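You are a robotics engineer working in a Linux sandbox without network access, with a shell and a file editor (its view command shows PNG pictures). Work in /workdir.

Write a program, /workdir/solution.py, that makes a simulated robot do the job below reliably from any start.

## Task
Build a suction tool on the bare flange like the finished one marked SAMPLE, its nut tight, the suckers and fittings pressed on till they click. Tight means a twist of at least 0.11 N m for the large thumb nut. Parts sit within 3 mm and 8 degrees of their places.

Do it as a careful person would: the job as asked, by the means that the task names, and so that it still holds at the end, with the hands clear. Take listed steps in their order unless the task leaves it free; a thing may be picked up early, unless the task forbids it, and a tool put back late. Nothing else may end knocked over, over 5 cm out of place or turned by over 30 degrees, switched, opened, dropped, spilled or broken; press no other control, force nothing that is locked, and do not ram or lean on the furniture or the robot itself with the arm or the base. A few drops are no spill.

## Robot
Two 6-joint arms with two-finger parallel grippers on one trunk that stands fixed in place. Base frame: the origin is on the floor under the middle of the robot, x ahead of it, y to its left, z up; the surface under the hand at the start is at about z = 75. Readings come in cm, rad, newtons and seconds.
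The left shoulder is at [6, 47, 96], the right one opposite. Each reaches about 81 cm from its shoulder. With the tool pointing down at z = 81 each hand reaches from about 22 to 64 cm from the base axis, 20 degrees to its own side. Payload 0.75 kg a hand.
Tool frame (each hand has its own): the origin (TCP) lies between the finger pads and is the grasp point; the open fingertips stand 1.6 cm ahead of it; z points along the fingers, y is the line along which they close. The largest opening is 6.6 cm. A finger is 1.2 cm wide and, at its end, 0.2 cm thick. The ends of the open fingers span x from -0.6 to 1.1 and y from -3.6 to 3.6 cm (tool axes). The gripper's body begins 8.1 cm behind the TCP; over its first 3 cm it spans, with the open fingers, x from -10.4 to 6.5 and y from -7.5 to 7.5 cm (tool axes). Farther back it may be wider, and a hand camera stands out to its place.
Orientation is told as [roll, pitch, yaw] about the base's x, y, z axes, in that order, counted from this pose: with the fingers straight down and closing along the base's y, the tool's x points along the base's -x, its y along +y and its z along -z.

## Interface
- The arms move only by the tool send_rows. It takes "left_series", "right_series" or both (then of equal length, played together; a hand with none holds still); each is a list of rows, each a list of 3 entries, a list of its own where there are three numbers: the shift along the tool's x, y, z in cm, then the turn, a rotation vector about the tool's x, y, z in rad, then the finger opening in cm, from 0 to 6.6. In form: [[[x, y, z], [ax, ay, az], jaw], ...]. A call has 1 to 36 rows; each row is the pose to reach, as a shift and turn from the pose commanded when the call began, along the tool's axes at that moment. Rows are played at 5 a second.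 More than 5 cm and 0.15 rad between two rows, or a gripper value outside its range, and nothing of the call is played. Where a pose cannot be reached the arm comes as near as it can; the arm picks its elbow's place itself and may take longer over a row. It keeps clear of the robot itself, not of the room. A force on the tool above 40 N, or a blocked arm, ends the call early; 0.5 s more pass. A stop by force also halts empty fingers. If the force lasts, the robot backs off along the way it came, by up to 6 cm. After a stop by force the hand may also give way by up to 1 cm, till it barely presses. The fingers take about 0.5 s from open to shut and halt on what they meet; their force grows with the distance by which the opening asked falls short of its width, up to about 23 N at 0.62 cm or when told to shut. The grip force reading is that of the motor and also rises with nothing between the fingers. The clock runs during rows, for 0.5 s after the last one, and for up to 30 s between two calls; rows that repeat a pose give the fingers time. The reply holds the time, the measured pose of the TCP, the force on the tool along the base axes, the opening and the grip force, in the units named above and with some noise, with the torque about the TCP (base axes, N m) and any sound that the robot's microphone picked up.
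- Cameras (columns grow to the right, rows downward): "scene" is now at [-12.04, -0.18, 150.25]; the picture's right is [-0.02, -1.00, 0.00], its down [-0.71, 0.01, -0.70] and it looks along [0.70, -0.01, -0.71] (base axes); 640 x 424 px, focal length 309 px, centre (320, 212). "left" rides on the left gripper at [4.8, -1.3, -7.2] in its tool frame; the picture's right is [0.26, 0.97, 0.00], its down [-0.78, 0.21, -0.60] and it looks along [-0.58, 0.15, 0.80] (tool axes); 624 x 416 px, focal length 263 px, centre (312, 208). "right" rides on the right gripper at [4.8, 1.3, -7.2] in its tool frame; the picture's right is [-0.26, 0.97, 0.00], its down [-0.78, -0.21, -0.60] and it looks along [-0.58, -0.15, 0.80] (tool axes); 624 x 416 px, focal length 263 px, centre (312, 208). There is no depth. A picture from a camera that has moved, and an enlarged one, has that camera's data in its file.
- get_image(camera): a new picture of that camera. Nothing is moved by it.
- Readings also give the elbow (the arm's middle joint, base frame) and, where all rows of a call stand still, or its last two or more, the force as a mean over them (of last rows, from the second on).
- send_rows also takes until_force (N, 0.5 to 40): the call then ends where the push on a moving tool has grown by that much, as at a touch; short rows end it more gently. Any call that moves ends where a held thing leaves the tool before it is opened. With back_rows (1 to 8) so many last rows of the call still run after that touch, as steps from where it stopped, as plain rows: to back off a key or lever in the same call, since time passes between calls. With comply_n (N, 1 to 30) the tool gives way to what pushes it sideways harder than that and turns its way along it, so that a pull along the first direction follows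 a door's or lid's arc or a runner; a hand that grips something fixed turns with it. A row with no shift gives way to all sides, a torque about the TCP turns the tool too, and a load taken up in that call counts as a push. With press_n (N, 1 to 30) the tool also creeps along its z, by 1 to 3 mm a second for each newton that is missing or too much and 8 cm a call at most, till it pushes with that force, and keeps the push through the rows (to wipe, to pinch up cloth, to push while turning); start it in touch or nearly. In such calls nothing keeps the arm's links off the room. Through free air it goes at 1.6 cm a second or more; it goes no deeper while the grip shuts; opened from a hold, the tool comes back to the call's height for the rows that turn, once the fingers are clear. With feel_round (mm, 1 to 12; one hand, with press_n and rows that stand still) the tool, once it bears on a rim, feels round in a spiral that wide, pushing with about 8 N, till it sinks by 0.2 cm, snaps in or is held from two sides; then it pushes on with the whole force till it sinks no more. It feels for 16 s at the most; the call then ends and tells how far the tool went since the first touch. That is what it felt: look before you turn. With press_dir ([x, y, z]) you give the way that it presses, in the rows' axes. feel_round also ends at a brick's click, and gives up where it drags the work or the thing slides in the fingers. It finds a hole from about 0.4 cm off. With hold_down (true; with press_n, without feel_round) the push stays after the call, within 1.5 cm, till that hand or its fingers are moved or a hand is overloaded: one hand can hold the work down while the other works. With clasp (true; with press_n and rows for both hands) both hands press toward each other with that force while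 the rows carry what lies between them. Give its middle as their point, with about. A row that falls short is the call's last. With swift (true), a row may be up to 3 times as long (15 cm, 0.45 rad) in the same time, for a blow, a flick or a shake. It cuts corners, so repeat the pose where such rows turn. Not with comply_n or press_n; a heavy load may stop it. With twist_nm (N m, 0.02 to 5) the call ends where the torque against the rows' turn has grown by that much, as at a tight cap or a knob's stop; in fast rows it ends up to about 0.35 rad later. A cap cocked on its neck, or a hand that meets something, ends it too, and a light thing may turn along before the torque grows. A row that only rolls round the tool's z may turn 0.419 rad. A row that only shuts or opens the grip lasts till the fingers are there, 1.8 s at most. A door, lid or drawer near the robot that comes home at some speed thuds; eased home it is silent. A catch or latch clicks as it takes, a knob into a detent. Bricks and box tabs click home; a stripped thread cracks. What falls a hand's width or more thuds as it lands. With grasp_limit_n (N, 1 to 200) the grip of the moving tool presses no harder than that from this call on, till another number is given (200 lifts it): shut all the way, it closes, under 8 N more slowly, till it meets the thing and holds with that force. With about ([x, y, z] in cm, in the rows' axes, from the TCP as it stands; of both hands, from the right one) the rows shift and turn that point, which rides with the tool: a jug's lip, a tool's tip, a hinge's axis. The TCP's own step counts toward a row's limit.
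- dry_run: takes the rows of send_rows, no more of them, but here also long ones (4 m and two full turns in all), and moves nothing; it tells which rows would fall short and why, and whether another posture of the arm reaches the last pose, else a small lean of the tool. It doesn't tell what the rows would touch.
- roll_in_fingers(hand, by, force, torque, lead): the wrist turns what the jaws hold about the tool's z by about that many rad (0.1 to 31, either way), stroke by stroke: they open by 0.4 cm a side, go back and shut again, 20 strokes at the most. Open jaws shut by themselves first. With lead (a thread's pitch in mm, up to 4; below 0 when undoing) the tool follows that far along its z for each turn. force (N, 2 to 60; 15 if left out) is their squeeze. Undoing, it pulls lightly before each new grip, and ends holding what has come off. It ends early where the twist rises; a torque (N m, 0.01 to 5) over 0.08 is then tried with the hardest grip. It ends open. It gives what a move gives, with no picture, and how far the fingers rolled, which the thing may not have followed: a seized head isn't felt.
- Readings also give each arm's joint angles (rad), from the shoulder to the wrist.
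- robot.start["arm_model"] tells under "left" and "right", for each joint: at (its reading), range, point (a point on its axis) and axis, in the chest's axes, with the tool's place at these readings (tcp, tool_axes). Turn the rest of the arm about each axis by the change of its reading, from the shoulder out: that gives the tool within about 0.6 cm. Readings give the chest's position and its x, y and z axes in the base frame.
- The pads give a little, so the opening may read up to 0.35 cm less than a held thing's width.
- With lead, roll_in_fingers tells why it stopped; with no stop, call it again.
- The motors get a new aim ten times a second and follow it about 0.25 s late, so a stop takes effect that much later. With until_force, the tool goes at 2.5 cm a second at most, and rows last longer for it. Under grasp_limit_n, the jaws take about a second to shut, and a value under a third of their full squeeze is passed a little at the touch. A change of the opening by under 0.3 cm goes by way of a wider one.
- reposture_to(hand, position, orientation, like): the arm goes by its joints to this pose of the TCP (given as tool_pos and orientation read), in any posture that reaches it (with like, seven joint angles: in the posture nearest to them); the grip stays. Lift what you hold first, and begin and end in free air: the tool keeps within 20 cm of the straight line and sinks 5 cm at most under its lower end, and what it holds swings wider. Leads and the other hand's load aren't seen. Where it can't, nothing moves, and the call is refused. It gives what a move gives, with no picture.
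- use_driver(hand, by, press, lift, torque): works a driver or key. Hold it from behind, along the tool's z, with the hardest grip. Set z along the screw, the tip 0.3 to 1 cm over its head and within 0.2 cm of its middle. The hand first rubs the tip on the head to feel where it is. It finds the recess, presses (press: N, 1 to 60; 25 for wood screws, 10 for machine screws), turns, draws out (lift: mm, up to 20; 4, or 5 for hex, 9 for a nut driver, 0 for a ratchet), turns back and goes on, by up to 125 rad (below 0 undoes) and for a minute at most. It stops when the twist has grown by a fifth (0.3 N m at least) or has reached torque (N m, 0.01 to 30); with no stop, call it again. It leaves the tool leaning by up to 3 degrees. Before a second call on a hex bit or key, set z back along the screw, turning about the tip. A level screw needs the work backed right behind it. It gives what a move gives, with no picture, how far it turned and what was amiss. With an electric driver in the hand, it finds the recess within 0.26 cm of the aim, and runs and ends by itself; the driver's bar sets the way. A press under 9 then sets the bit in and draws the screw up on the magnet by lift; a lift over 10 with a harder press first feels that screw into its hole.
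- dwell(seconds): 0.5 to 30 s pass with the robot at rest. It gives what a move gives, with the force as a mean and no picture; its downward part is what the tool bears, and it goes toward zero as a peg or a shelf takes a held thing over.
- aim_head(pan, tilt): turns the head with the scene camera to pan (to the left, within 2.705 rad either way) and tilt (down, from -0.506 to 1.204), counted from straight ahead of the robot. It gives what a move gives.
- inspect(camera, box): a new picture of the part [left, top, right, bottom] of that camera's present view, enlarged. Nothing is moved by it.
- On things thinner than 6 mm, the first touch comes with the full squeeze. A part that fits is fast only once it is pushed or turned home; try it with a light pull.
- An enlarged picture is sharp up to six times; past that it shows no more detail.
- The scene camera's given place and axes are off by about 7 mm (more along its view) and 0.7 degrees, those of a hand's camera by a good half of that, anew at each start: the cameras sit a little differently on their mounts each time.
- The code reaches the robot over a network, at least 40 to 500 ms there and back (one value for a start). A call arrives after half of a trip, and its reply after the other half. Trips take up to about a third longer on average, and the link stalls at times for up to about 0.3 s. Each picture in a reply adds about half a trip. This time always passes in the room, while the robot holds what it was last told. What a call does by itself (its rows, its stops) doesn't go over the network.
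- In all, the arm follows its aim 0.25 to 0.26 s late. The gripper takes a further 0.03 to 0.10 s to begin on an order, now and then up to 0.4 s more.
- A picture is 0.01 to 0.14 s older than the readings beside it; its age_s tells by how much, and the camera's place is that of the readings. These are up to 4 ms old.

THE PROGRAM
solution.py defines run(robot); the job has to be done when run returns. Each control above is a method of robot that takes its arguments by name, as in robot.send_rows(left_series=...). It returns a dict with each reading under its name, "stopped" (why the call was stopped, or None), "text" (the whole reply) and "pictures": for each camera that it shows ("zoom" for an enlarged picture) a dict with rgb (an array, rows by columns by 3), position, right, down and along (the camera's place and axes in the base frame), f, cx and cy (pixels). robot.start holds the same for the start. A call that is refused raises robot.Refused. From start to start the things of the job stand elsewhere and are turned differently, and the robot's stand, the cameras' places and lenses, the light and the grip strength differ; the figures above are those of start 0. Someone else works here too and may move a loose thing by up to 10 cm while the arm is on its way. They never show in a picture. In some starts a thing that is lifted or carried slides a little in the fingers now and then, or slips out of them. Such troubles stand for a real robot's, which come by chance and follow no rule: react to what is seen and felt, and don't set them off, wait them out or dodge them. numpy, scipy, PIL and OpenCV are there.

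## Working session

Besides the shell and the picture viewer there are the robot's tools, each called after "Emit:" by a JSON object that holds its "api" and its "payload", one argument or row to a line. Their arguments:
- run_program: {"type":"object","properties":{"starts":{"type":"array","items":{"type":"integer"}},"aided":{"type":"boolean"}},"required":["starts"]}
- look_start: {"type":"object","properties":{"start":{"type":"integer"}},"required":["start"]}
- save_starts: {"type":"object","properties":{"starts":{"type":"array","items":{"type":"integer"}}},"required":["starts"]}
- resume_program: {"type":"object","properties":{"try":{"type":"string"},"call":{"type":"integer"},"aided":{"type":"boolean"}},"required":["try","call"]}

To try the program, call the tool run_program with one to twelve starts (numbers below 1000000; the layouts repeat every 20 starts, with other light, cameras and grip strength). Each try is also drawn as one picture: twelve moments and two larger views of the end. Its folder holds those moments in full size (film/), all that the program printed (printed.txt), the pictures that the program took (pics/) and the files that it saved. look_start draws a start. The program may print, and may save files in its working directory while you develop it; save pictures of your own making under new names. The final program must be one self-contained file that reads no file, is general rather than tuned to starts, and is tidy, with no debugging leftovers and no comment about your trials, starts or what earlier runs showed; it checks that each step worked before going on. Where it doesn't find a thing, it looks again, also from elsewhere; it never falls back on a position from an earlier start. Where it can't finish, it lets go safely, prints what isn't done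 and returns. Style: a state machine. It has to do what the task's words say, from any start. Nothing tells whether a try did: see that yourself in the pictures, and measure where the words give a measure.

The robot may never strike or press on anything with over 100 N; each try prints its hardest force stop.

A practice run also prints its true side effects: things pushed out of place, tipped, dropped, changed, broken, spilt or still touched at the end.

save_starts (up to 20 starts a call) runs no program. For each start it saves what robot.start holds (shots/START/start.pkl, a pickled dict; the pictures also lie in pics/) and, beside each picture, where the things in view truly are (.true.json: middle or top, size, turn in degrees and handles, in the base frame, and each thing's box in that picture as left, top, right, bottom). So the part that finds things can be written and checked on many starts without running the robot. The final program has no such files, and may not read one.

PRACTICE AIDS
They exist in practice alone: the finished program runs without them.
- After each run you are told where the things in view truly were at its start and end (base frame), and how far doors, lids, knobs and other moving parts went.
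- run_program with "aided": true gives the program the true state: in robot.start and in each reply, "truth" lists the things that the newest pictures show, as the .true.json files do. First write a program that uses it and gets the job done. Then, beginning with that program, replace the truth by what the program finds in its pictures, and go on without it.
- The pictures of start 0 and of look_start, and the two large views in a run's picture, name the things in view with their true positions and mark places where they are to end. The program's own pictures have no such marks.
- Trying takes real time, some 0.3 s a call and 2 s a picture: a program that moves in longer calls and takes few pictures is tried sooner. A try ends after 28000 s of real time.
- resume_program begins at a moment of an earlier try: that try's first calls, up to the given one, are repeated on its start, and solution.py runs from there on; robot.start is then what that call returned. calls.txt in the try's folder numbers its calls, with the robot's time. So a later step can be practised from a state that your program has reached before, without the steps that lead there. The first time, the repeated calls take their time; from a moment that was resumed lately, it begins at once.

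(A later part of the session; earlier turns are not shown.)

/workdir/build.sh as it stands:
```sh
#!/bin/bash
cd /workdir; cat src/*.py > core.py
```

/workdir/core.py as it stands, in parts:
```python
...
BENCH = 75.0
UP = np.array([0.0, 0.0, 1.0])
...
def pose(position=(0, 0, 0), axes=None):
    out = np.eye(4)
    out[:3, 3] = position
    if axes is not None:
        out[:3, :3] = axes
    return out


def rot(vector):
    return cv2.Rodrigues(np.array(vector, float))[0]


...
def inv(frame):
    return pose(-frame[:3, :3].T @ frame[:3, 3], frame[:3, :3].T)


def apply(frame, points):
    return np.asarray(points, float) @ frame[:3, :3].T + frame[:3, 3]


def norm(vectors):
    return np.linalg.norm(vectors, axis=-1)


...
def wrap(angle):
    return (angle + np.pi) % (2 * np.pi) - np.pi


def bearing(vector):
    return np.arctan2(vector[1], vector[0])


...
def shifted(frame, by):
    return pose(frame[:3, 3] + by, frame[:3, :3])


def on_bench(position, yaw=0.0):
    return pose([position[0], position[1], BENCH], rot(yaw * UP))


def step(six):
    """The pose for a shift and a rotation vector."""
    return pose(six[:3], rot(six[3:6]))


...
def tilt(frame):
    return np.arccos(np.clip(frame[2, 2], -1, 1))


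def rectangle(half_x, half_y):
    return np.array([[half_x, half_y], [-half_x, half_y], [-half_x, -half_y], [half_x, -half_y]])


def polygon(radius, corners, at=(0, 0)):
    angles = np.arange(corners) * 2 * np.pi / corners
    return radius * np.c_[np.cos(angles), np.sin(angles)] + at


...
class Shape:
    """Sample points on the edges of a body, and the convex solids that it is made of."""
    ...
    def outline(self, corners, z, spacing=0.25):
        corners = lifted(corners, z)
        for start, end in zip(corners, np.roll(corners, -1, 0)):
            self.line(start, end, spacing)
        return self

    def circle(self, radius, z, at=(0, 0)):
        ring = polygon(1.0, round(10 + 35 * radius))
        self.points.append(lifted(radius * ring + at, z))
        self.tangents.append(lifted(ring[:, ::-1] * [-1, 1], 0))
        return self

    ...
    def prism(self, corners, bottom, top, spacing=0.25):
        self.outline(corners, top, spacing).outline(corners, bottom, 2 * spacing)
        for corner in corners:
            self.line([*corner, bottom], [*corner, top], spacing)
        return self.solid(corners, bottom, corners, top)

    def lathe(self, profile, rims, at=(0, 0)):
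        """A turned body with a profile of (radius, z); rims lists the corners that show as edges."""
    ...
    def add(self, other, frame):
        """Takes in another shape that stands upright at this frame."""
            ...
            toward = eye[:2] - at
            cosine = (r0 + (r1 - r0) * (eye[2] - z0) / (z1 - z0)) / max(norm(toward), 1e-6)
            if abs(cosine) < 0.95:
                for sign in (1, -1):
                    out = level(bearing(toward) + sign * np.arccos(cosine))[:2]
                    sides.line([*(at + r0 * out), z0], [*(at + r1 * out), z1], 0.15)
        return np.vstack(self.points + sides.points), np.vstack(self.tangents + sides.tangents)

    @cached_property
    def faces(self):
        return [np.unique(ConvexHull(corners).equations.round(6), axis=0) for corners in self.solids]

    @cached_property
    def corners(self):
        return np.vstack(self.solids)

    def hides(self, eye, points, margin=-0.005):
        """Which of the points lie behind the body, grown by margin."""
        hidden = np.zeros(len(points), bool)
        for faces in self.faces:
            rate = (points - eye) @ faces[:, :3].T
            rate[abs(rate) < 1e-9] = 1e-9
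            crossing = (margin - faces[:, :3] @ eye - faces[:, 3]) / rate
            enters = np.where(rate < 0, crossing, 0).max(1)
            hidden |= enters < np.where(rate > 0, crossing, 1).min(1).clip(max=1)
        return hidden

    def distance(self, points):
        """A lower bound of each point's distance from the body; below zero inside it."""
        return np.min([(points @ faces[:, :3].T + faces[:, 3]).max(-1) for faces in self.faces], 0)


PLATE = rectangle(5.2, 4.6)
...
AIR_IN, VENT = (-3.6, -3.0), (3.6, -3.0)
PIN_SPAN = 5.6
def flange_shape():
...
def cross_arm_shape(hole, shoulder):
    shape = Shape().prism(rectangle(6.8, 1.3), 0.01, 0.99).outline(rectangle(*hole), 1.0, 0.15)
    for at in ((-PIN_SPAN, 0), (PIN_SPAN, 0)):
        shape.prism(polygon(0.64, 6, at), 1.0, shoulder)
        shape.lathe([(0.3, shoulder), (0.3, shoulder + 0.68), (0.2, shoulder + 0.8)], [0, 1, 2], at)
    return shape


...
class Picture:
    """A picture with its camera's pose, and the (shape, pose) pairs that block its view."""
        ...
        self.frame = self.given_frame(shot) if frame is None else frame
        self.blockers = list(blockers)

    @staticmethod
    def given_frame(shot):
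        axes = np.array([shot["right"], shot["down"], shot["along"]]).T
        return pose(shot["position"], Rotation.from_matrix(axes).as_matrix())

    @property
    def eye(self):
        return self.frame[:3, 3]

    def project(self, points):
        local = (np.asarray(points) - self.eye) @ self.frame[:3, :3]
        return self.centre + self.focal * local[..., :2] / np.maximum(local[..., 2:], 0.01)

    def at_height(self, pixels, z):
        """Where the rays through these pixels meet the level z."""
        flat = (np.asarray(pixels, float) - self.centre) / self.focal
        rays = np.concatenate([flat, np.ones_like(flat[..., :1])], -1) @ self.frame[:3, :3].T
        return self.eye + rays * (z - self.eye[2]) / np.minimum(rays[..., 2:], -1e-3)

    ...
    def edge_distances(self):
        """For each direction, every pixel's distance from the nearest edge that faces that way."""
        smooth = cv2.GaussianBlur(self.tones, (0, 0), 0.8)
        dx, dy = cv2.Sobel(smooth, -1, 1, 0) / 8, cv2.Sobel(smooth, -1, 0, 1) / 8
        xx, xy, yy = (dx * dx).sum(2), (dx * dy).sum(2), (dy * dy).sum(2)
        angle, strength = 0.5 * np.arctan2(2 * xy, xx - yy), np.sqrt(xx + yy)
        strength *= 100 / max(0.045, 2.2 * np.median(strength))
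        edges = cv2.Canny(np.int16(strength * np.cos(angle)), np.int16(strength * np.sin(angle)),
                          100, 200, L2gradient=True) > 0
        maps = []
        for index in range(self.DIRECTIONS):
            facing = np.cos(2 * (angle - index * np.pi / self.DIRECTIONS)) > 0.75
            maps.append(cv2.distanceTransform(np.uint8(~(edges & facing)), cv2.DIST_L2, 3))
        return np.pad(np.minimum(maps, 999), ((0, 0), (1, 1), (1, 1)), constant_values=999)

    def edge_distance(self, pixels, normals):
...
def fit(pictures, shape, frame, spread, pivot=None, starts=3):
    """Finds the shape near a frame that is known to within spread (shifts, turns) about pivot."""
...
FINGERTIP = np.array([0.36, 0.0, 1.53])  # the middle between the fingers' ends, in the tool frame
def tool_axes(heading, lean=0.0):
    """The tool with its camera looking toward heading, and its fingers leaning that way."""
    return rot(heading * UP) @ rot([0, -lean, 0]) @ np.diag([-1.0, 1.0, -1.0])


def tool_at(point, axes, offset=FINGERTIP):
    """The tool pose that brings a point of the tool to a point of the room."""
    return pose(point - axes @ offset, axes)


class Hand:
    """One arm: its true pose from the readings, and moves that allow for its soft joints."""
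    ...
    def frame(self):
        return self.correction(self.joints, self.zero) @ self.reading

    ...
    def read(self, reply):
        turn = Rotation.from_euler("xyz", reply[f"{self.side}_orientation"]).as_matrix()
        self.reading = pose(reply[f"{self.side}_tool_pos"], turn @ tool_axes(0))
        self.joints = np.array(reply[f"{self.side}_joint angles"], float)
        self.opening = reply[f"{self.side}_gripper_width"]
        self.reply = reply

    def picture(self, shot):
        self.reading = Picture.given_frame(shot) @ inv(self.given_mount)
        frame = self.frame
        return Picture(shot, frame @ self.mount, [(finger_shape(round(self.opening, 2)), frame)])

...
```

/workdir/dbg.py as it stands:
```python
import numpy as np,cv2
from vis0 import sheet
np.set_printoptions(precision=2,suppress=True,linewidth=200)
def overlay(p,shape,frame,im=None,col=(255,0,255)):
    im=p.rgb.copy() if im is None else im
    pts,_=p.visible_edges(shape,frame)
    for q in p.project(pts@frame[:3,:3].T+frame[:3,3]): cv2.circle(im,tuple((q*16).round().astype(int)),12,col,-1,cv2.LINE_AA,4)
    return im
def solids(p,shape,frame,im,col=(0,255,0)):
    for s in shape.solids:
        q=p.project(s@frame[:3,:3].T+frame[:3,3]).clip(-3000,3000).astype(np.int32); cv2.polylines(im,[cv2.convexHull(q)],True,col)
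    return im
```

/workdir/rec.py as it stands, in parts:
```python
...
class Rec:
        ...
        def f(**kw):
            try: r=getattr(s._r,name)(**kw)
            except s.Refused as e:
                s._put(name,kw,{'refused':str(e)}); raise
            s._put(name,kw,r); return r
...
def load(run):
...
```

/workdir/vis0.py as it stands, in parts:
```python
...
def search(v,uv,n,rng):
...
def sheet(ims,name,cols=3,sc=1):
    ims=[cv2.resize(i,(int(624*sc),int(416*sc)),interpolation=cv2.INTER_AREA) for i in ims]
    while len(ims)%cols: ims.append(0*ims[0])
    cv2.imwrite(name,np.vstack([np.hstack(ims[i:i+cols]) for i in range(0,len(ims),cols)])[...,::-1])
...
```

View /workdir/v/a.png

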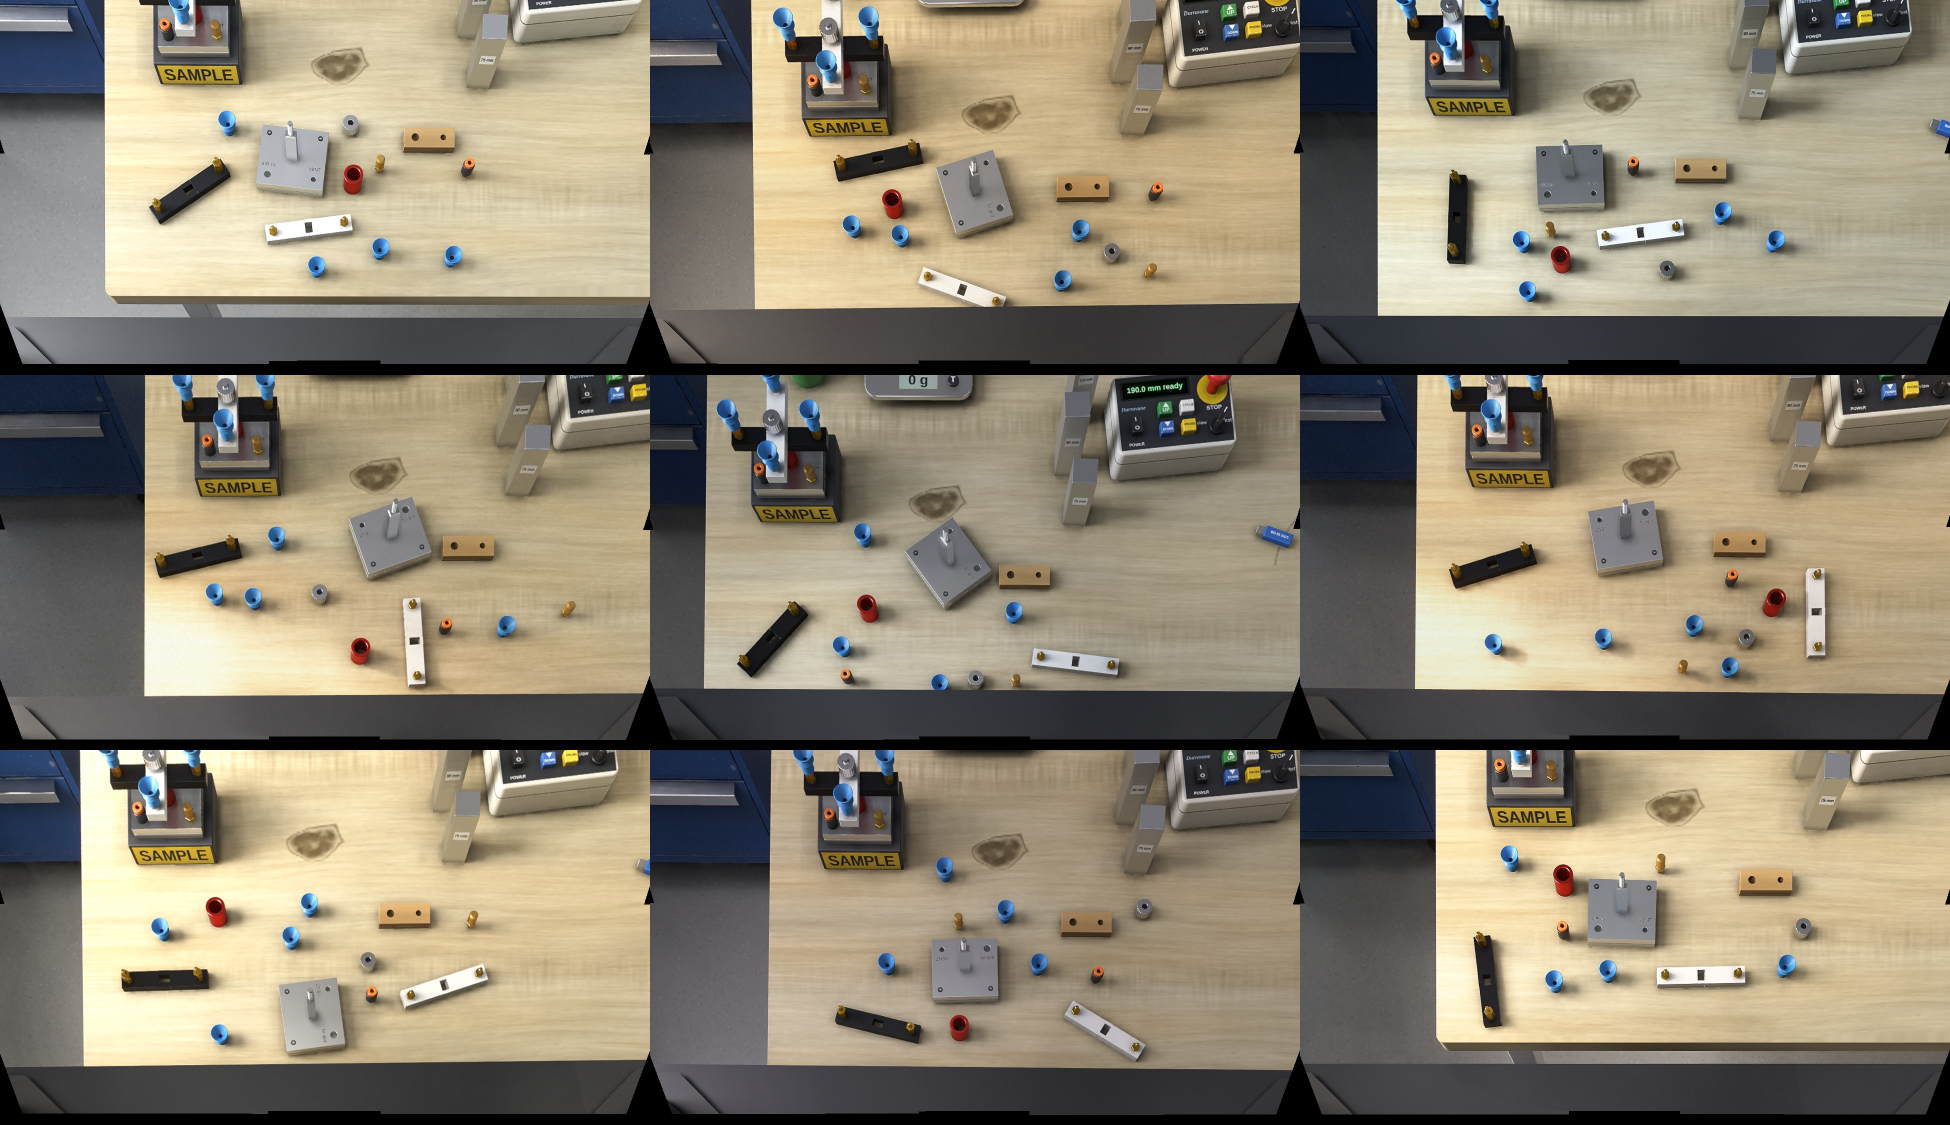

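```bash
cd /workdir && cat > t6.py <<'EOF'
from rec import *
from dbg import *
from core import *
class R: pass
L=load('runs/008_start6'); r=R(); r.start=L[0][2]; h=Hand(r,'right'); h.zero=np.radians([-1.45,-.31,0,.15,3.62,.92,-2.22])
h.mount=step([.02,0,.01,-.0023,-.0016,0])@shifted(h.given_mount,[-.37,-.34,.7])
def pic(i):
    j=i
    while L[j][0]!='send_rows' and L[j][0]!='roll_in_fingers': j-=1
    h.read(L[j][2]); return h.picture(list(L[i][2]['pictures'].values())[0])
def nut(N,ro,ri,top,hole,h2):
    t=polygon(1,2*N)*np.tile([ro,ri],N)[:,None]
    s=Shape().lathe([(.72,0),(.72,.4),(1.17,.4),(1.17,top-.02)],[0]); s.cones=[]
    s.outline(t,top).circle(hole,1.4).circle(h2,1.36)
    return s
ps=[pic(232),pic(230)]; T=on_bench([37.0,-6.05]); ims=[]
best=(0,)
for N in(22,24,26,28):
  for ro,ri in((1.25,1.17),(1.22,1.14),(1.25,1.14)):
    S=nut(N,ro,ri,1.38,.45,.41); f=fit(ps[:1],S,T,[.2,.2,.02,.004,.004,.1]); print(N,ro,ri,round(f.share,2),f.frame[:3,3])
    best=max(best,(f.share,N,ro,ri,S,f))
ims.append(overlay(ps[0],best[4],best[5].frame))
for i,(n,kw,rr) in enumerate(L[:130]):
    if n=='get_image' and kw['camera']=='right':
        p=pic(i); im=p.rgb.copy()
        for z,c in((77,(255,0,0)),(80,(0,255,0)),(83.3,(0,0,255))):
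            x=-12+32.4*(150-z)/75
            for q in p.project([[x,y,z] for y in range(-40,40)]).clip(-999,999): cv2.circle(im,tuple(q.astype(int)),1,c,-1)
        ims.append(im)
sheet(ims[:6],'v/a.png',3,1)
EOF
python t6.py
```

```text
22 1.25 1.17 0.39 [36.92 -6.06 75.  ]
22 1.22 1.14 0.41 [36.93 -6.05 75.01]
22 1.25 1.14 0.34 [36.98 -6.06 75.  ]
24 1.25 1.17 0.7 [36.93 -6.07 75.01]
24 1.22 1.14 0.7 [36.96 -6.06 75.01]
24 1.25 1.14 0.55 [36.97 -6.05 75.  ]
26 1.25 1.17 0.38 [36.93 -6.05 75.  ]
26 1.22 1.14 0.36 [36.93 -6.05 75.01]
26 1.25 1.14 0.34 [36.93 -6.05 75.01]
28 1.25 1.17 0.37 [36.93 -6.05 75.  ]
28 1.22 1.14 0.34 [36.98 -6.06 75.  ]
28 1.25 1.14 0.33 [36.93 -6.05 75.  ]
```

View /workdir/v/a.png

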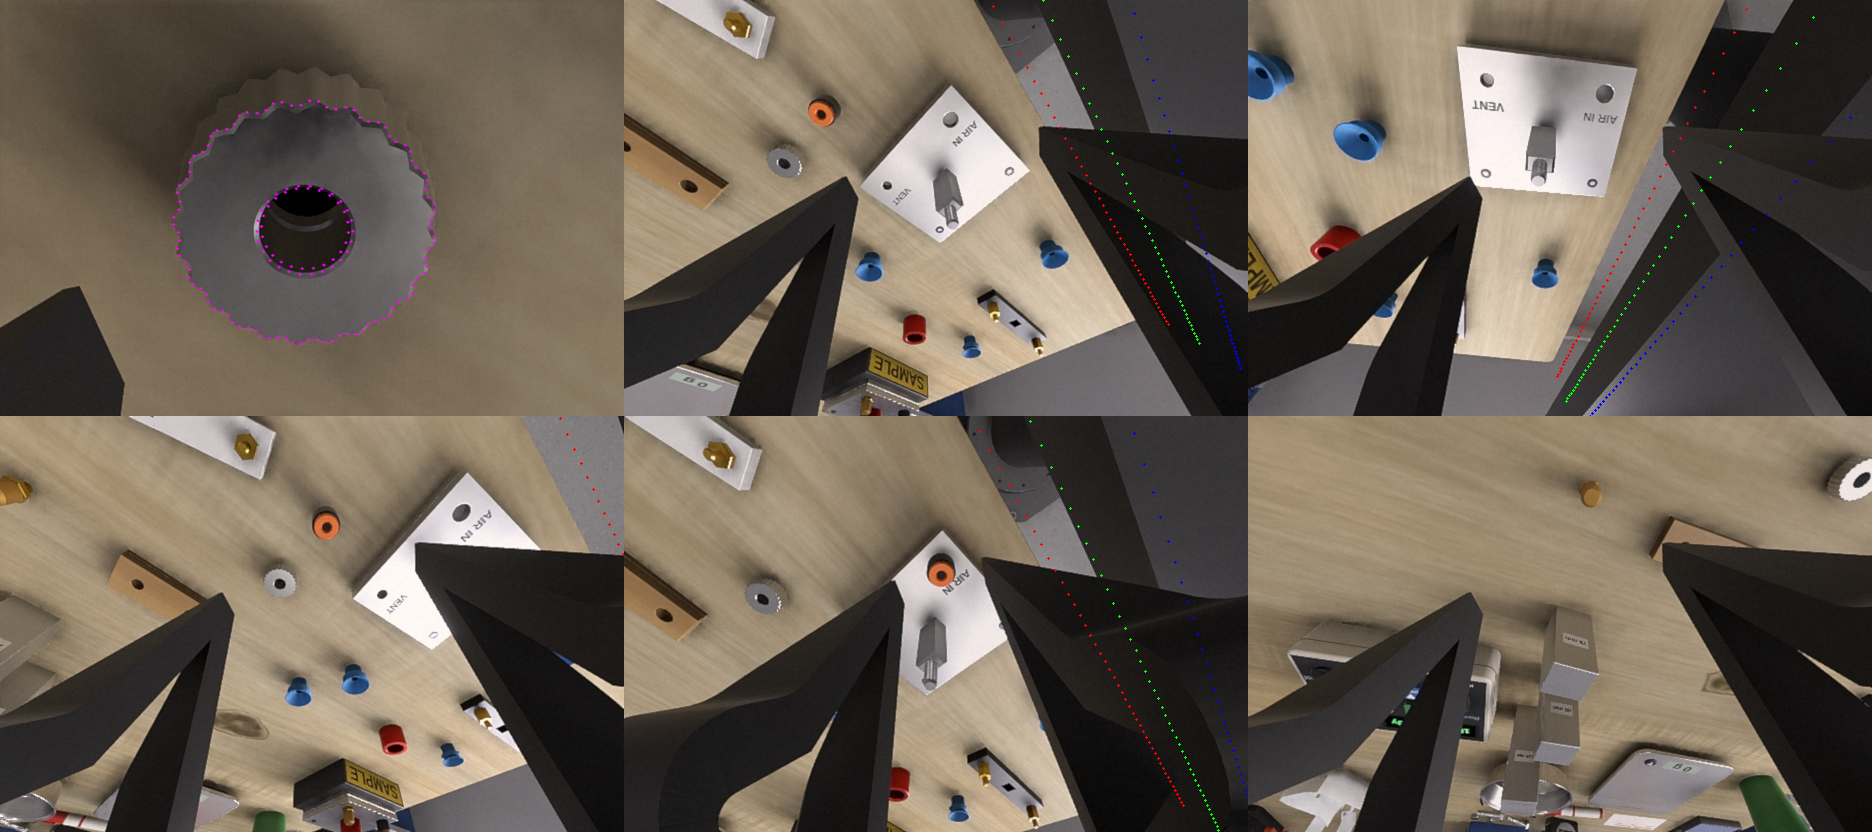

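```bash
cd /workdir && cp -r src src_v1 && cp core.py core_v1.py && python - <<'EOF'
s=open('src/b_shapes.py').read()
s=s.replace('''    def distance(self, points):
        """A lower bound of each point's distance from the body; below zero inside it."""
        return np.min([(points @ faces[:, :3].T + faces[:, 3]).max(-1) for faces in self.faces], 0)

''','')
s=s.replace("        return hidden\n\n\n\nPLATE","        return hidden\n\n\nPLATE")
s=s.rstrip('\n')+'''


def gripper_points(opening):
    """Points on the outside of the whole gripper, in the tool frame."""
    def box(xs, ys, zs, spacing):
        axes = [np.linspace(low, high, int(np.ceil((high - low) / spacing)) + 1) for low, high in (xs, ys)]
        return np.stack(np.meshgrid(*axes, zs), -1).reshape(-1, 3)

    sections = np.array([[0, -0.15, 0.88, 0, 0.2], [5.5, -2.2, 2.6, 0.6, 2.7], [6.8, -2.6, 3.2, 0.7, 2.9]])
    finger = []
    for back in (0, 0.7, 1.4, 2.1, 3.0, 4.2, 5.5, 6.8):
        x0, x1, y0, y1 = (np.interp(back, sections[:, 0], column) for column in sections.T[1:])
        finger.append(box((x0, x1), (opening / 2 + y0, opening / 2 + y1), [1.53 - back], 1.1 + 0.1 * back))
    finger = np.vstack(finger)
    rail, camera = box((-2.4, 2.4), (-7.5, 7.5), [-8.1], 1.7), box((3.0, 6.5), (-2.7, 2.7), [-6.9], 1.8)
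    bracket = box((-11.5, -3.0), (-2.4, 2.4), [-10.6], 1.7)
    return np.vstack([finger, finger * [1, -1, 1], rail, camera, bracket])


ROBOT_DECK = Shape().solid(rectangle(17.8, 60), 78, rectangle(17.8, 60), 82.5)


# ---------------------------------------------------------------- the parts and the plan

@dataclass(eq=False)
class Kind:
    name: str
    shape: Shape
    colour: str
    face: tuple         # half length, half width and height of the face that shows this colour
    width: float        # across the fingers
    grip: float         # the height of the point that the fingers hold
    depth: float        # how far behind the fingertips that point lies
    turns: int          # in how many ways round its axis it looks the same
    rests: tuple = ()   # the rotations from upright in which it lies still

    @property
    def round(self):
        return self.turns > 2

    def resting(self, position, yaw=0.0, rest=(0, 0, 0)):
        frame = on_bench(position, yaw) @ pose(axes=rot(rest))
        return shifted(frame, (BENCH - apply(frame, self.shape.corners)[:, 2].min()) * UP)

    @cached_property
    def symmetries(self):
        return np.array([pose(axes=rot(UP * index * 2 * np.pi / self.turns)) for index in range(self.turns)])

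    @cached_property
    def grasps(self):
        """The tool poses that hold it, in its own frame."""
        pad = FINGERTIP - self.depth * np.array([0.08, 0, 1])
        headings = np.arange(24) * np.pi / 12 if self.turns == 1 else [0]
        leans = np.pi / 24 * (np.arange(6) if self.turns == 1 else np.arange(-24, 24) if self.round else np.arange(-3, 5))
        return np.array([tool_at(self.grip * UP, tool_axes(heading, lean), pad)
                         for heading in headings for lean in leans])


ON_SIDE, ON_HEAD = (0, np.pi / 2, 0), (0, np.pi, 0)
FLANGE = Kind("flange", flange_shape(), "grey", (5.2, 4.6, 1.5), 0.8, 6.85, 0.5, 1)
HOSE_FITTING = Kind(
    "hose fitting",
    Shape().lathe([(0.485, 0), (0.485, 0.78), (0.9, 0.78), (0.9, 2.0), (0.716, 2.0), (0.716, 2.46)], [0, 2, 3, 5])
    .circle(0.378, 2.48), "orange", (0.6, 0.6, 2.4), 1.8, 1.4, 0.4, 24, (ON_SIDE, ON_HEAD))
SILENCER = Kind(
    "silencer",
    Shape().lathe([(0.339, 0), (0.339, 0.77), (0.72, 0.77), (0.685, 1.2), (0.685, 2.39), (0.484, 2.6)], [0, 4, 5]),
    "brass", (0.7, 0.7, 1.7), 1.4, 1.75, 0.4, 24, (ON_SIDE,))
COLLAR = Kind(
    "red collar", Shape().lathe([(1.5, 0.02), (1.5, 2.38)], [0, 1]).circle(1.088, 2.4).circle(1.088, 0),
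    "red", (1.4, 1.4, 1.3), 3.0, 1.2, 0.4, 24, (ON_SIDE,))
BLACK_ARM = Kind("black cross arm", cross_arm_shape((0.82, 0.57), 2.4), "black", (6.8, 1.3, 0.6), 2.6, 0.55, 0.3, 2)
WHITE_ARM = Kind("white cross arm", cross_arm_shape((0.57, 0.82), 1.4), "grey", (6.8, 1.3, 0.9), 2.6, 0.55, 0.3, 2)
NUT = Kind(
    "thumb nut",
    Shape().lathe([(0.72, 0.01), (0.72, 0.4), (1.19, 0.4), (1.19, 1.38)], [0, 3]).circle(0.45, 1.4).circle(0.45, 0),
    "grey", (1.1, 1.1, 1.3), 2.45, 0.9, 0.55, 24, (ON_HEAD, ON_SIDE))
SUCKER = Kind(
    "sucker", Shape().lathe([(0.85, 0), (0.85, 0.9), (1.2, 1.2), (0.85, 1.5), (1.35, 2.1)], [0, 2, 4]),
    "blue", (1.2, 1.2, 1.5), 2.45, 1.5, 0.9, 24, ((0, 1.29, 0), ON_HEAD))


@dataclass(eq=False)
class Step:
    name: str
    kind: Kind
    seat: np.ndarray    # in the flange's frame
    gates: tuple        # the heights over the seat at which the part has to find a hole or a pin
    clicks: bool = False


CROSSWISE = rot(UP * np.pi / 2)
STEPS = [
    Step("hose fitting in AIR IN", HOSE_FITTING, pose([*AIR_IN, 0.75]), (0.75,), True),
    Step("silencer in VENT", SILENCER, pose([*VENT, 0.75]), (0.75,), True),
    Step("red collar on the post", COLLAR, pose([0, 0, 1.5]), (6.16, 4.36)),
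    Step("black cross arm on the post", BLACK_ARM, pose([0, 0, 3.9]), (3.76, 1.96)),
    Step("white cross arm on the post", WHITE_ARM, pose([0, 0, 4.9], CROSSWISE), (2.76, 0.96)),
    Step("thumb nut on the stud", NUT, pose([0, 0, 6.75]), (0.91,)),
    Step("first sucker on the black arm", SUCKER, pose([PIN_SPAN, 0, 6.3]), (0.8,), True),
    Step("second sucker on the black arm", SUCKER, pose([-PIN_SPAN, 0, 6.3]), (0.8,), True),
    Step("first sucker on the white arm", SUCKER, pose([0, PIN_SPAN, 6.3]), (0.8,), True),
    Step("second sucker on the white arm", SUCKER, pose([0, -PIN_SPAN, 6.3]), (0.8,), True),
]
NUT_HOME = pose([0, 0, 5.9])


def assembly(steps, tight=True):
    """The flange with the parts of these steps on it."""
    shape = Shape().add(FLANGE.shape, pose())
    for done in steps:
        shape.add(done.kind.shape, NUT_HOME if tight and done.kind is NUT else done.seat)
    return shape


SAMPLE = Shape().prism(rectangle(6.6, 6.0), 0, 3.4).add(assembly(STEPS), pose(3.4 * UP))
SAMPLE_LABEL = np.array([0, -6.0, 1.7])


@dataclass(eq=False)
class Thing:
    kind: Kind
    frame: np.ndarray

    @property
    def position(self):
        return self.frame[:3, 3]


'''
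open('src/b_shapes.py','w').write(s)
EOF
cat > src/d_survey.py <<'EOF'
# ---------------------------------------------------------------- finding things on the bench

NEAR, FAR, SIDE = 12.0, 76.0, 52.0  # the part of the bench that is searched and mapped


def ramp(values, low, high):
    return np.clip((values - low) / (high - low), 0, 1)


def disc(radius):
    return cv2.getStructuringElement(cv2.MORPH_ELLIPSE, (2 * round(radius) + 1,) * 2)


def top_view(pictures, cell):
    """Pictures taken from one place, joined as if the camera looked straight down at the bench."""
    eye, size = pictures[0].eye, (round(2 * SIDE / cell), round((FAR - NEAR) / cell))
    total = np.zeros((size[1], size[0], 4), np.float32)
    view = Picture({"rgb": total[..., :3], "f": (eye[2] - BENCH) / cell, "cx": (SIDE - eye[1]) / cell,
                    "cy": (FAR - eye[0]) / cell}, pose(eye, [[0, -1, 0], [-1, 0, 0], [0, 0, -1]]),
                   pictures[0].blockers + [(ROBOT_DECK, pose())])
    for picture in pictures:
        weight = np.outer(np.hanning(picture.size[1]), np.hanning(picture.size[0]))[..., None]
        back = picture.lens @ picture.frame[:3, :3].T @ view.frame[:3, :3] @ np.linalg.inv(view.lens)
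        total += cv2.warpPerspective(np.float32(np.dstack([picture.rgb * weight, weight])), back, size,
                                     flags=cv2.INTER_LINEAR | cv2.WARP_INVERSE_MAP)
    view.rgb = np.uint8(total[..., :3] / np.maximum(total[..., 3:], 1e-9) + 0.4)
    return view


class Survey:
    """One look over the bench. Colours suggest where a thing may be, its edges decide."""

    CELL = 0.2

    def __init__(self, pictures):
        self.view, self.map = top_view(pictures, 0.08), top_view(pictures, self.CELL)
        self.known = np.zeros(self.map.rgb.shape[:2], np.uint8)
        for shape, frame in pictures[0].blockers:
            self.known |= self.silhouette(shape, frame, 0.3)
        small = cv2.resize(self.view.rgb, tuple(self.map.size), interpolation=cv2.INTER_AREA)
        tones = cv2.transform(np.log(cv2.GaussianBlur(np.float32(small), (0, 0), 0.5) + 6),
                              np.float32([[1 / 3, 1 / 3, 1 / 3], [1, -1, 0], [0, 1, -1]]))
        wood = np.median(tones[tones[..., 0] > np.percentile(tones[..., 0], 98) - 0.5], 0)
        for _ in range(2):
            like = np.float32((abs(tones - wood) < [0.7, 0.07, 0.1]).all(2))[..., None]
            near = cv2.blur(cv2.blur(np.dstack([(tones - wood) * like, like]), (41, 41)), (41, 41))
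            wood = wood + near[..., :3] / (near[..., 3:] + 0.02)
        light, red, yellow = np.moveaxis(tones - wood, 2, 0)
        warm = red + yellow
        self.bare = (warm > -0.12) & (warm < 0.22) & (light > -1.1)
        self.colours = {
            "blue": ramp(warm, -0.5, -0.9),
            "red": ramp(red, 0.4, 0.8) * ramp(yellow, 0.5, 0.3),
            "orange": ramp(red, 0.28, 0.4) * ramp(yellow, 0.1, 0.25) * ramp(red, 1.2, 1.0),
            "brass": ramp(yellow, 0.2, 0.42) * ramp(red, 0.45, 0.35),
            "yellow": ramp(yellow, 0.55, 0.8),
            "grey": ramp(warm, -0.07, -0.16) * ramp(warm, -0.7, -0.5) * ramp(light, -1.5, -1.1),
            "black": ramp(light, -0.9, -1.4),
        }

    def silhouette(self, shape, frame, margin=0.0):
        mask = np.zeros_like(self.known)
        for corners in shape.solids:
            pixels = np.rint(self.map.project(apply(frame, corners)).clip(-9999, 9999))
            cv2.fillConvexPoly(mask, cv2.convexHull(np.int32(pixels)), 1)
        return cv2.dilate(mask, disc(margin / self.CELL))

    def note(self, shape, frame):
        """Takes a known thing out of the further search."""
        self.known |= self.silhouette(shape, frame, 0.4)
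        self.view.blockers.append((shape, frame))

    def patches(self, colour, face, count, least):
        """The places and yaws where a face of this colour and size stands out from its surroundings."""
        shade = self.colours[colour] * (1 - self.known)
        reach = int((np.hypot(*face[:2]) + 1.5) / self.CELL)
        x, y = np.mgrid[reach:-reach - 1:-1, reach:-reach - 1:-1] * self.CELL
        yaws = [0.0] if face[0] == face[1] else np.arange(24) * np.pi / 24
        scores = []
        for yaw in yaws:
            out = np.maximum(abs(x * np.cos(yaw) + y * np.sin(yaw)) - face[0],
                             abs(y * np.cos(yaw) - x * np.sin(yaw)) - face[1])
            inside, ring = out < 0.01, (out > 0.5) & (out < 1.2)
            scores.append(cv2.filter2D(shade, -1, np.float32(inside / inside.sum() - ring / ring.sum())))
        best = np.max(scores, 0)
        for _ in range(count):
            _, score, _, pixel = cv2.minMaxLoc(best)
            if score < least:
                return
            yield self.map.at_height(pixel, BENCH + face[2]), yaws[np.argmax([s[pixel[::-1]] for s in scores])]
            cv2.circle(best, pixel, int(1.6 * face[0] / self.CELL), 0, -1)

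    def match(self, shape, frames, shift, turn):
        spread = [shift, shift, 0.02, 0.002, 0.002, turn]
        return max((fit([self.view], shape, frame, spread, starts=2) for frame in frames), key=lambda f: f.share)

    def find_sample(self):
        for label, yaw in self.patches("yellow", (5.5, 1.2, SAMPLE_LABEL[2]), 2, 0.25):
            frame = on_bench(label, yaw - np.pi) @ pose(SAMPLE_LABEL * [-1, -1, 0])
            found = self.match(SAMPLE, [frame], 0.6, 0.08)
            if found.share > 0.25:
                self.note(SAMPLE, found.frame)
                return found.frame
        return None

    def find_flange(self, shape):
        """The pose of the flange, which with the parts on it has this shape."""
        for place, yaw in self.patches(FLANGE.colour, FLANGE.face, 4, 0.2):
            found = self.match(shape, [on_bench(place, yaw + quarter * np.pi / 2) for quarter in range(4)], 0.7, 0.1)
            found = self.match(shape, [found.frame, found.frame @ pose(axes=rot(np.pi * UP))], 0.1, 0.02)
            if found.share > 0.4:
                self.note(shape, found.frame)
                return found.frame
        return None

    def find_parts(self, kind, wanted):
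        """Up to so many loose parts of a kind, standing or lying."""
        finds = []
        for place, yaw in self.patches(kind.colour, kind.face, wanted + 3, 0.2):
            options = []
            for rest in ((0, 0, 0), *kind.rests):
                lying = abs(np.sin(norm(rest))) > 0.1
                frames = [kind.resting(place, yaw + eighth * np.pi / 4, rest) for eighth in range(8 if lying else 1)]
                marks = [apply(frame, kind.face[2] * UP) for frame in frames]
                frames = [shifted(frame, self.map.at_height(self.map.project(place), mark[2]) - mark)
                          for frame, mark in zip(frames, marks)]
                found = self.match(kind.shape, frames, 0.3, 0.25 if lying else 1e-4 if kind.round else 0.06)
                options.append((self.likeness(kind, found) - 0.05 * any(rest), found.frame))
                if options[-1][0] > 0.65:
                    break
            score, frame = max(options, key=lambda option: option[0])
            if score > 0.4 and all(norm(frame[:3, 3] - other[:3, 3]) > 1.2 for _, other in finds):
                finds.append((score, frame))
            if sum(score > 0.55 for score, _ in finds) == wanted:
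                break
        things = [Thing(kind, frame) for _, frame in sorted(finds, key=lambda find: -find[0])[:wanted]]
        for thing in things:
            self.note(kind.shape, thing.frame)
        return things

    def likeness(self, kind, found):
        """The share of matching edges, less where the colour is missing or no bare bench lies around."""
        inside = self.silhouette(kind.shape, found.frame)
        ring = cv2.dilate(inside, disc(6)) > (cv2.dilate(inside, disc(2)) | self.known)
        if not inside.any() or not ring.any():
            return 0.0
        shade = (self.colours[kind.colour] * (1 - self.known))[inside > 0].mean()
        return found.share * ramp(self.bare[ring].mean(), 0.1, 0.35) * ramp(shade, 0.02, 0.1)

    def clutter(self):
        """The greatest height that unknown things can have at each cell of the map, and the bare cells."""
        sharp = np.uint8(self.view.edge_strength > 0.2)
        sharp = cv2.resize(cv2.dilate(sharp, disc(1)), tuple(self.map.size), interpolation=cv2.INTER_NEAREST)
        unknown = (sharp | ~self.bare) & (1 - self.known)
        unknown = cv2.morphologyEx(cv2.morphologyEx(unknown, cv2.MORPH_CLOSE, disc(6)) & (1 - self.known),
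                                   cv2.MORPH_OPEN, disc(3))
        cells = self.map.at_height(np.stack(np.meshgrid(*map(np.arange, self.map.size)), -1), BENCH)
        solid, heights = unknown.copy(), np.zeros(unknown.shape, np.float32)
        for height in range(1, 13):
            heights += solid
            solid &= cv2.remap(unknown, np.float32(self.map.project(cells + height * UP)), None, cv2.INTER_NEAREST,
                               borderMode=cv2.BORDER_REPLICATE)
        return heights


EOF
python - <<'EOF'
s=open('/workdir/src/c_vision.py').read()
s=s.replace('''    def project(self, points):''','''    @property
    def lens(self):
        return np.array([[self.focal, 0, self.centre[0]], [0, self.focal, self.centre[1]], [0, 0, 1]])

    def project(self, points):''')
s=s.replace('''    @cached_property
    def edge_distances(self):
        """For each direction, every pixel's distance from the nearest edge that faces that way."""
        smooth = cv2.GaussianBlur(self.tones, (0, 0), 0.8)
        dx, dy = cv2.Sobel(smooth, -1, 1, 0) / 8, cv2.Sobel(smooth, -1, 0, 1) / 8
        xx, xy, yy = (dx * dx).sum(2), (dx * dy).sum(2), (dy * dy).sum(2)
        angle, strength = 0.5 * np.arctan2(2 * xy, xx - yy), np.sqrt(xx + yy)
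        strength *= 100 / max(0.045, 2.2 * np.median(strength))
''','''    @cached_property
    def gradient(self):
        """The direction and the strength of the change of colour at each pixel."""
        smooth = cv2.GaussianBlur(self.tones, (0, 0), 0.8)
        dx, dy = cv2.Sobel(smooth, -1, 1, 0) / 8, cv2.Sobel(smooth, -1, 0, 1) / 8
        xx, xy, yy = (np.einsum("ijk,ijk->ij", one, other) for one, other in ((dx, dx), (dx, dy), (dy, dy)))
        return 0.5 * np.arctan2(2 * xy, xx - yy), np.sqrt(xx + yy)

    @cached_property
    def edge_distances(self):
        """For each direction, every pixel's distance from the nearest edge that faces that way."""
        angle, strength = self.gradient
        strength = strength * (100 / max(0.045, 2.2 * np.median(strength)))
''')
s=s.replace('''        maps = []
        for index in range(self.DIRECTIONS):
            facing = np.cos(2 * (angle - index * np.pi / self.DIRECTIONS)) > 0.75
            maps.append(cv2.distanceTransform(np.uint8(~(edges & facing)), cv2.DIST_L2, 3))
        return np.pad(np.minimum(maps, 999), ((0, 0), (1, 1), (1, 1)), constant_values=999)
''','''        maps = np.full((self.DIRECTIONS, self.size[1] + 2, self.size[0] + 2), 999, np.float32)
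        for index in range(self.DIRECTIONS):
            facing = np.cos(2 * (angle - index * np.pi / self.DIRECTIONS)) > 0.75
            maps[index, 1:-1, 1:-1] = cv2.distanceTransform(np.uint8(~(edges & facing)), cv2.DIST_L2, 3).clip(max=999)
        return maps
''')
open('/workdir/src/c_vision.py','w').write(s)
EOF
sed -i 's/self.view.edge_strength/self.view.gradient[1]/' src/d_survey.py; ./build.sh
cat > t7.py <<'EOF'
from rec import *
from dbg import *
from core import *
import core,sys,time
_m=Survey.match
def m(self,shape,frames,*a):
    f=_m(self,shape,frames,*a); LOG.append(f'{f.share:.2f}'); return f
Survey.match=m
ims=[]
for s in range(20,30):
    L=load(f'runs/011_start{s}'); t=time.time(); v=Survey([Picture(L[i][2]['pictures']['zoom']) for i in range(5,11)]); LOG=[]
    im=v.view.rgb.copy()
    S=v.find_sample(); LOG.append('fl'); F=v.find_flange(FLANGE.shape); out=[(SAMPLE,S),(FLANGE.shape,F)]
    T=[t for n,kw,r in L for t in r.get('truth',[]) if 'flange' in t['name']][0]
    if F is not None: LOG.append('%s %.0f'%(F[:2,3]-T['centre'][:2],np.degrees(wrap(bearing(F[:3,0])-np.radians(T['yaw'])))))
    for k,n in((BLACK_ARM,1),(WHITE_ARM,1),(COLLAR,1),(SUCKER,4),(HOSE_FITTING,1),(SILENCER,1),(NUT,1)):
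        LOG.append(k.name[:5]); r=v.find_parts(k,n); out+=[(k.shape,x.frame) for x in r]
        if len(r)<n or any(tilt(x.frame)>.1 for x in r): LOG.append('BAD')
    H=v.clutter(); print(s,round(time.time()-t,1),*LOG)
    v.view.blockers=[]
    for sh,f in out:
        if f is not None: overlay(v.view,sh,f,im)
    Hh=cv2.resize(H,im.shape[1::-1]); im[...,1]=np.where(Hh>0,np.clip(im[...,1]*.4+60+Hh*12,0,255),im[...,1])
    ims.append(im)
cv2.imwrite('v/b.png',np.hstack([i[:330,120:520] for i in ims[1:5]])[...,::-1])
ims=[cv2.resize(im,None,fx=.5,fy=.5,interpolation=cv2.INTER_AREA) for im in ims]
cv2.imwrite('v/a.png',np.vstack([np.hstack(ims[i:i+3]) for i in(0,3,6)])[...,::-1])
EOF
python t7.py
```

```text
20 3.6 0.69 fl 0.86 0.86 [-0.22  0.57] 0 black 0.39 0.00 0.00 0.31 BAD white 0.68 red c 0.79 sucke 0.81 0.81 0.86 0.74 hose  0.74 silen 0.62 0.46 thumb 0.83
21 3.3 0.49 fl 0.66 0.66 [1.59 0.35] 0 black 0.65 white 0.28 0.41 0.37 0.34 BAD red c 0.86 sucke 0.84 0.82 0.84 0.85 hose  0.76 silen 0.81 thumb 0.90
22 3.1 0.65 fl 0.83 0.83 [-0.1 -0. ] -0 black 0.69 white 0.74 red c 0.80 sucke 0.78 0.73 0.74 0.73 hose  0.72 silen 0.72 thumb 0.84
23 3.6 0.67 fl 0.80 0.80 [-0.74 -0.58] 0 black 0.70 white 0.59 red c 0.76 sucke 0.83 0.77 0.74 0.76 hose  0.72 silen 0.76 thumb 0.84
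24 6.9 0.62 fl 0.78 0.79 [-0.16 -0.88] 0 black 0.67 white 0.31 0.73 red c 0.66 sucke 0.77 0.72 0.77 0.58 0.36 0.41 hose  0.69 silen 0.32 0.40 0.37 0.51 0.69 thumb 0.21 0.17 0.45 0.19 0.16 0.38 0.16 0.18 0.54 0.87
25 3.1 0.69 fl 0.80 0.81 [ 0.16 -1.11] -1 black 0.72 white 0.49 0.65 red c 0.74 sucke 0.77 0.81 0.80 0.77 hose  0.75 silen 0.76 thumb 0.88
26 3.7 0.64 fl 0.84 0.84 [ 0.24 -0.62] 0 black 0.59 white 0.63 red c 0.69 sucke 0.71 0.73 0.75 0.74 hose  0.75 silen 0.37 0.50 0.73 thumb 0.80
27 3.5 0.53 fl 0.71 0.71 [-0.58 -0.81] -1 black 0.48 0.00 0.00 0.00 white 0.68 red c 0.68 sucke 0.74 0.67 0.73 0.74 hose  0.70 silen 0.55 0.45 thumb 0.83
28 3.0 0.60 fl 0.72 0.72 [0.82 0.11] 0 black 0.35 0.59 white 0.66 red c 0.84 sucke 0.82 0.82 0.83 0.83 hose  0.72 silen 0.77 thumb 0.88
29 3.4 0.63 fl 0.77 0.78 [ 0.67 -0.78] -0 black 0.43 0.00 0.00 0.00 BAD white 0.63 red c 0.79 sucke 0.79 0.81 0.84 0.88 hose  0.68 silen 0.61 0.49 thumb 0.90
```

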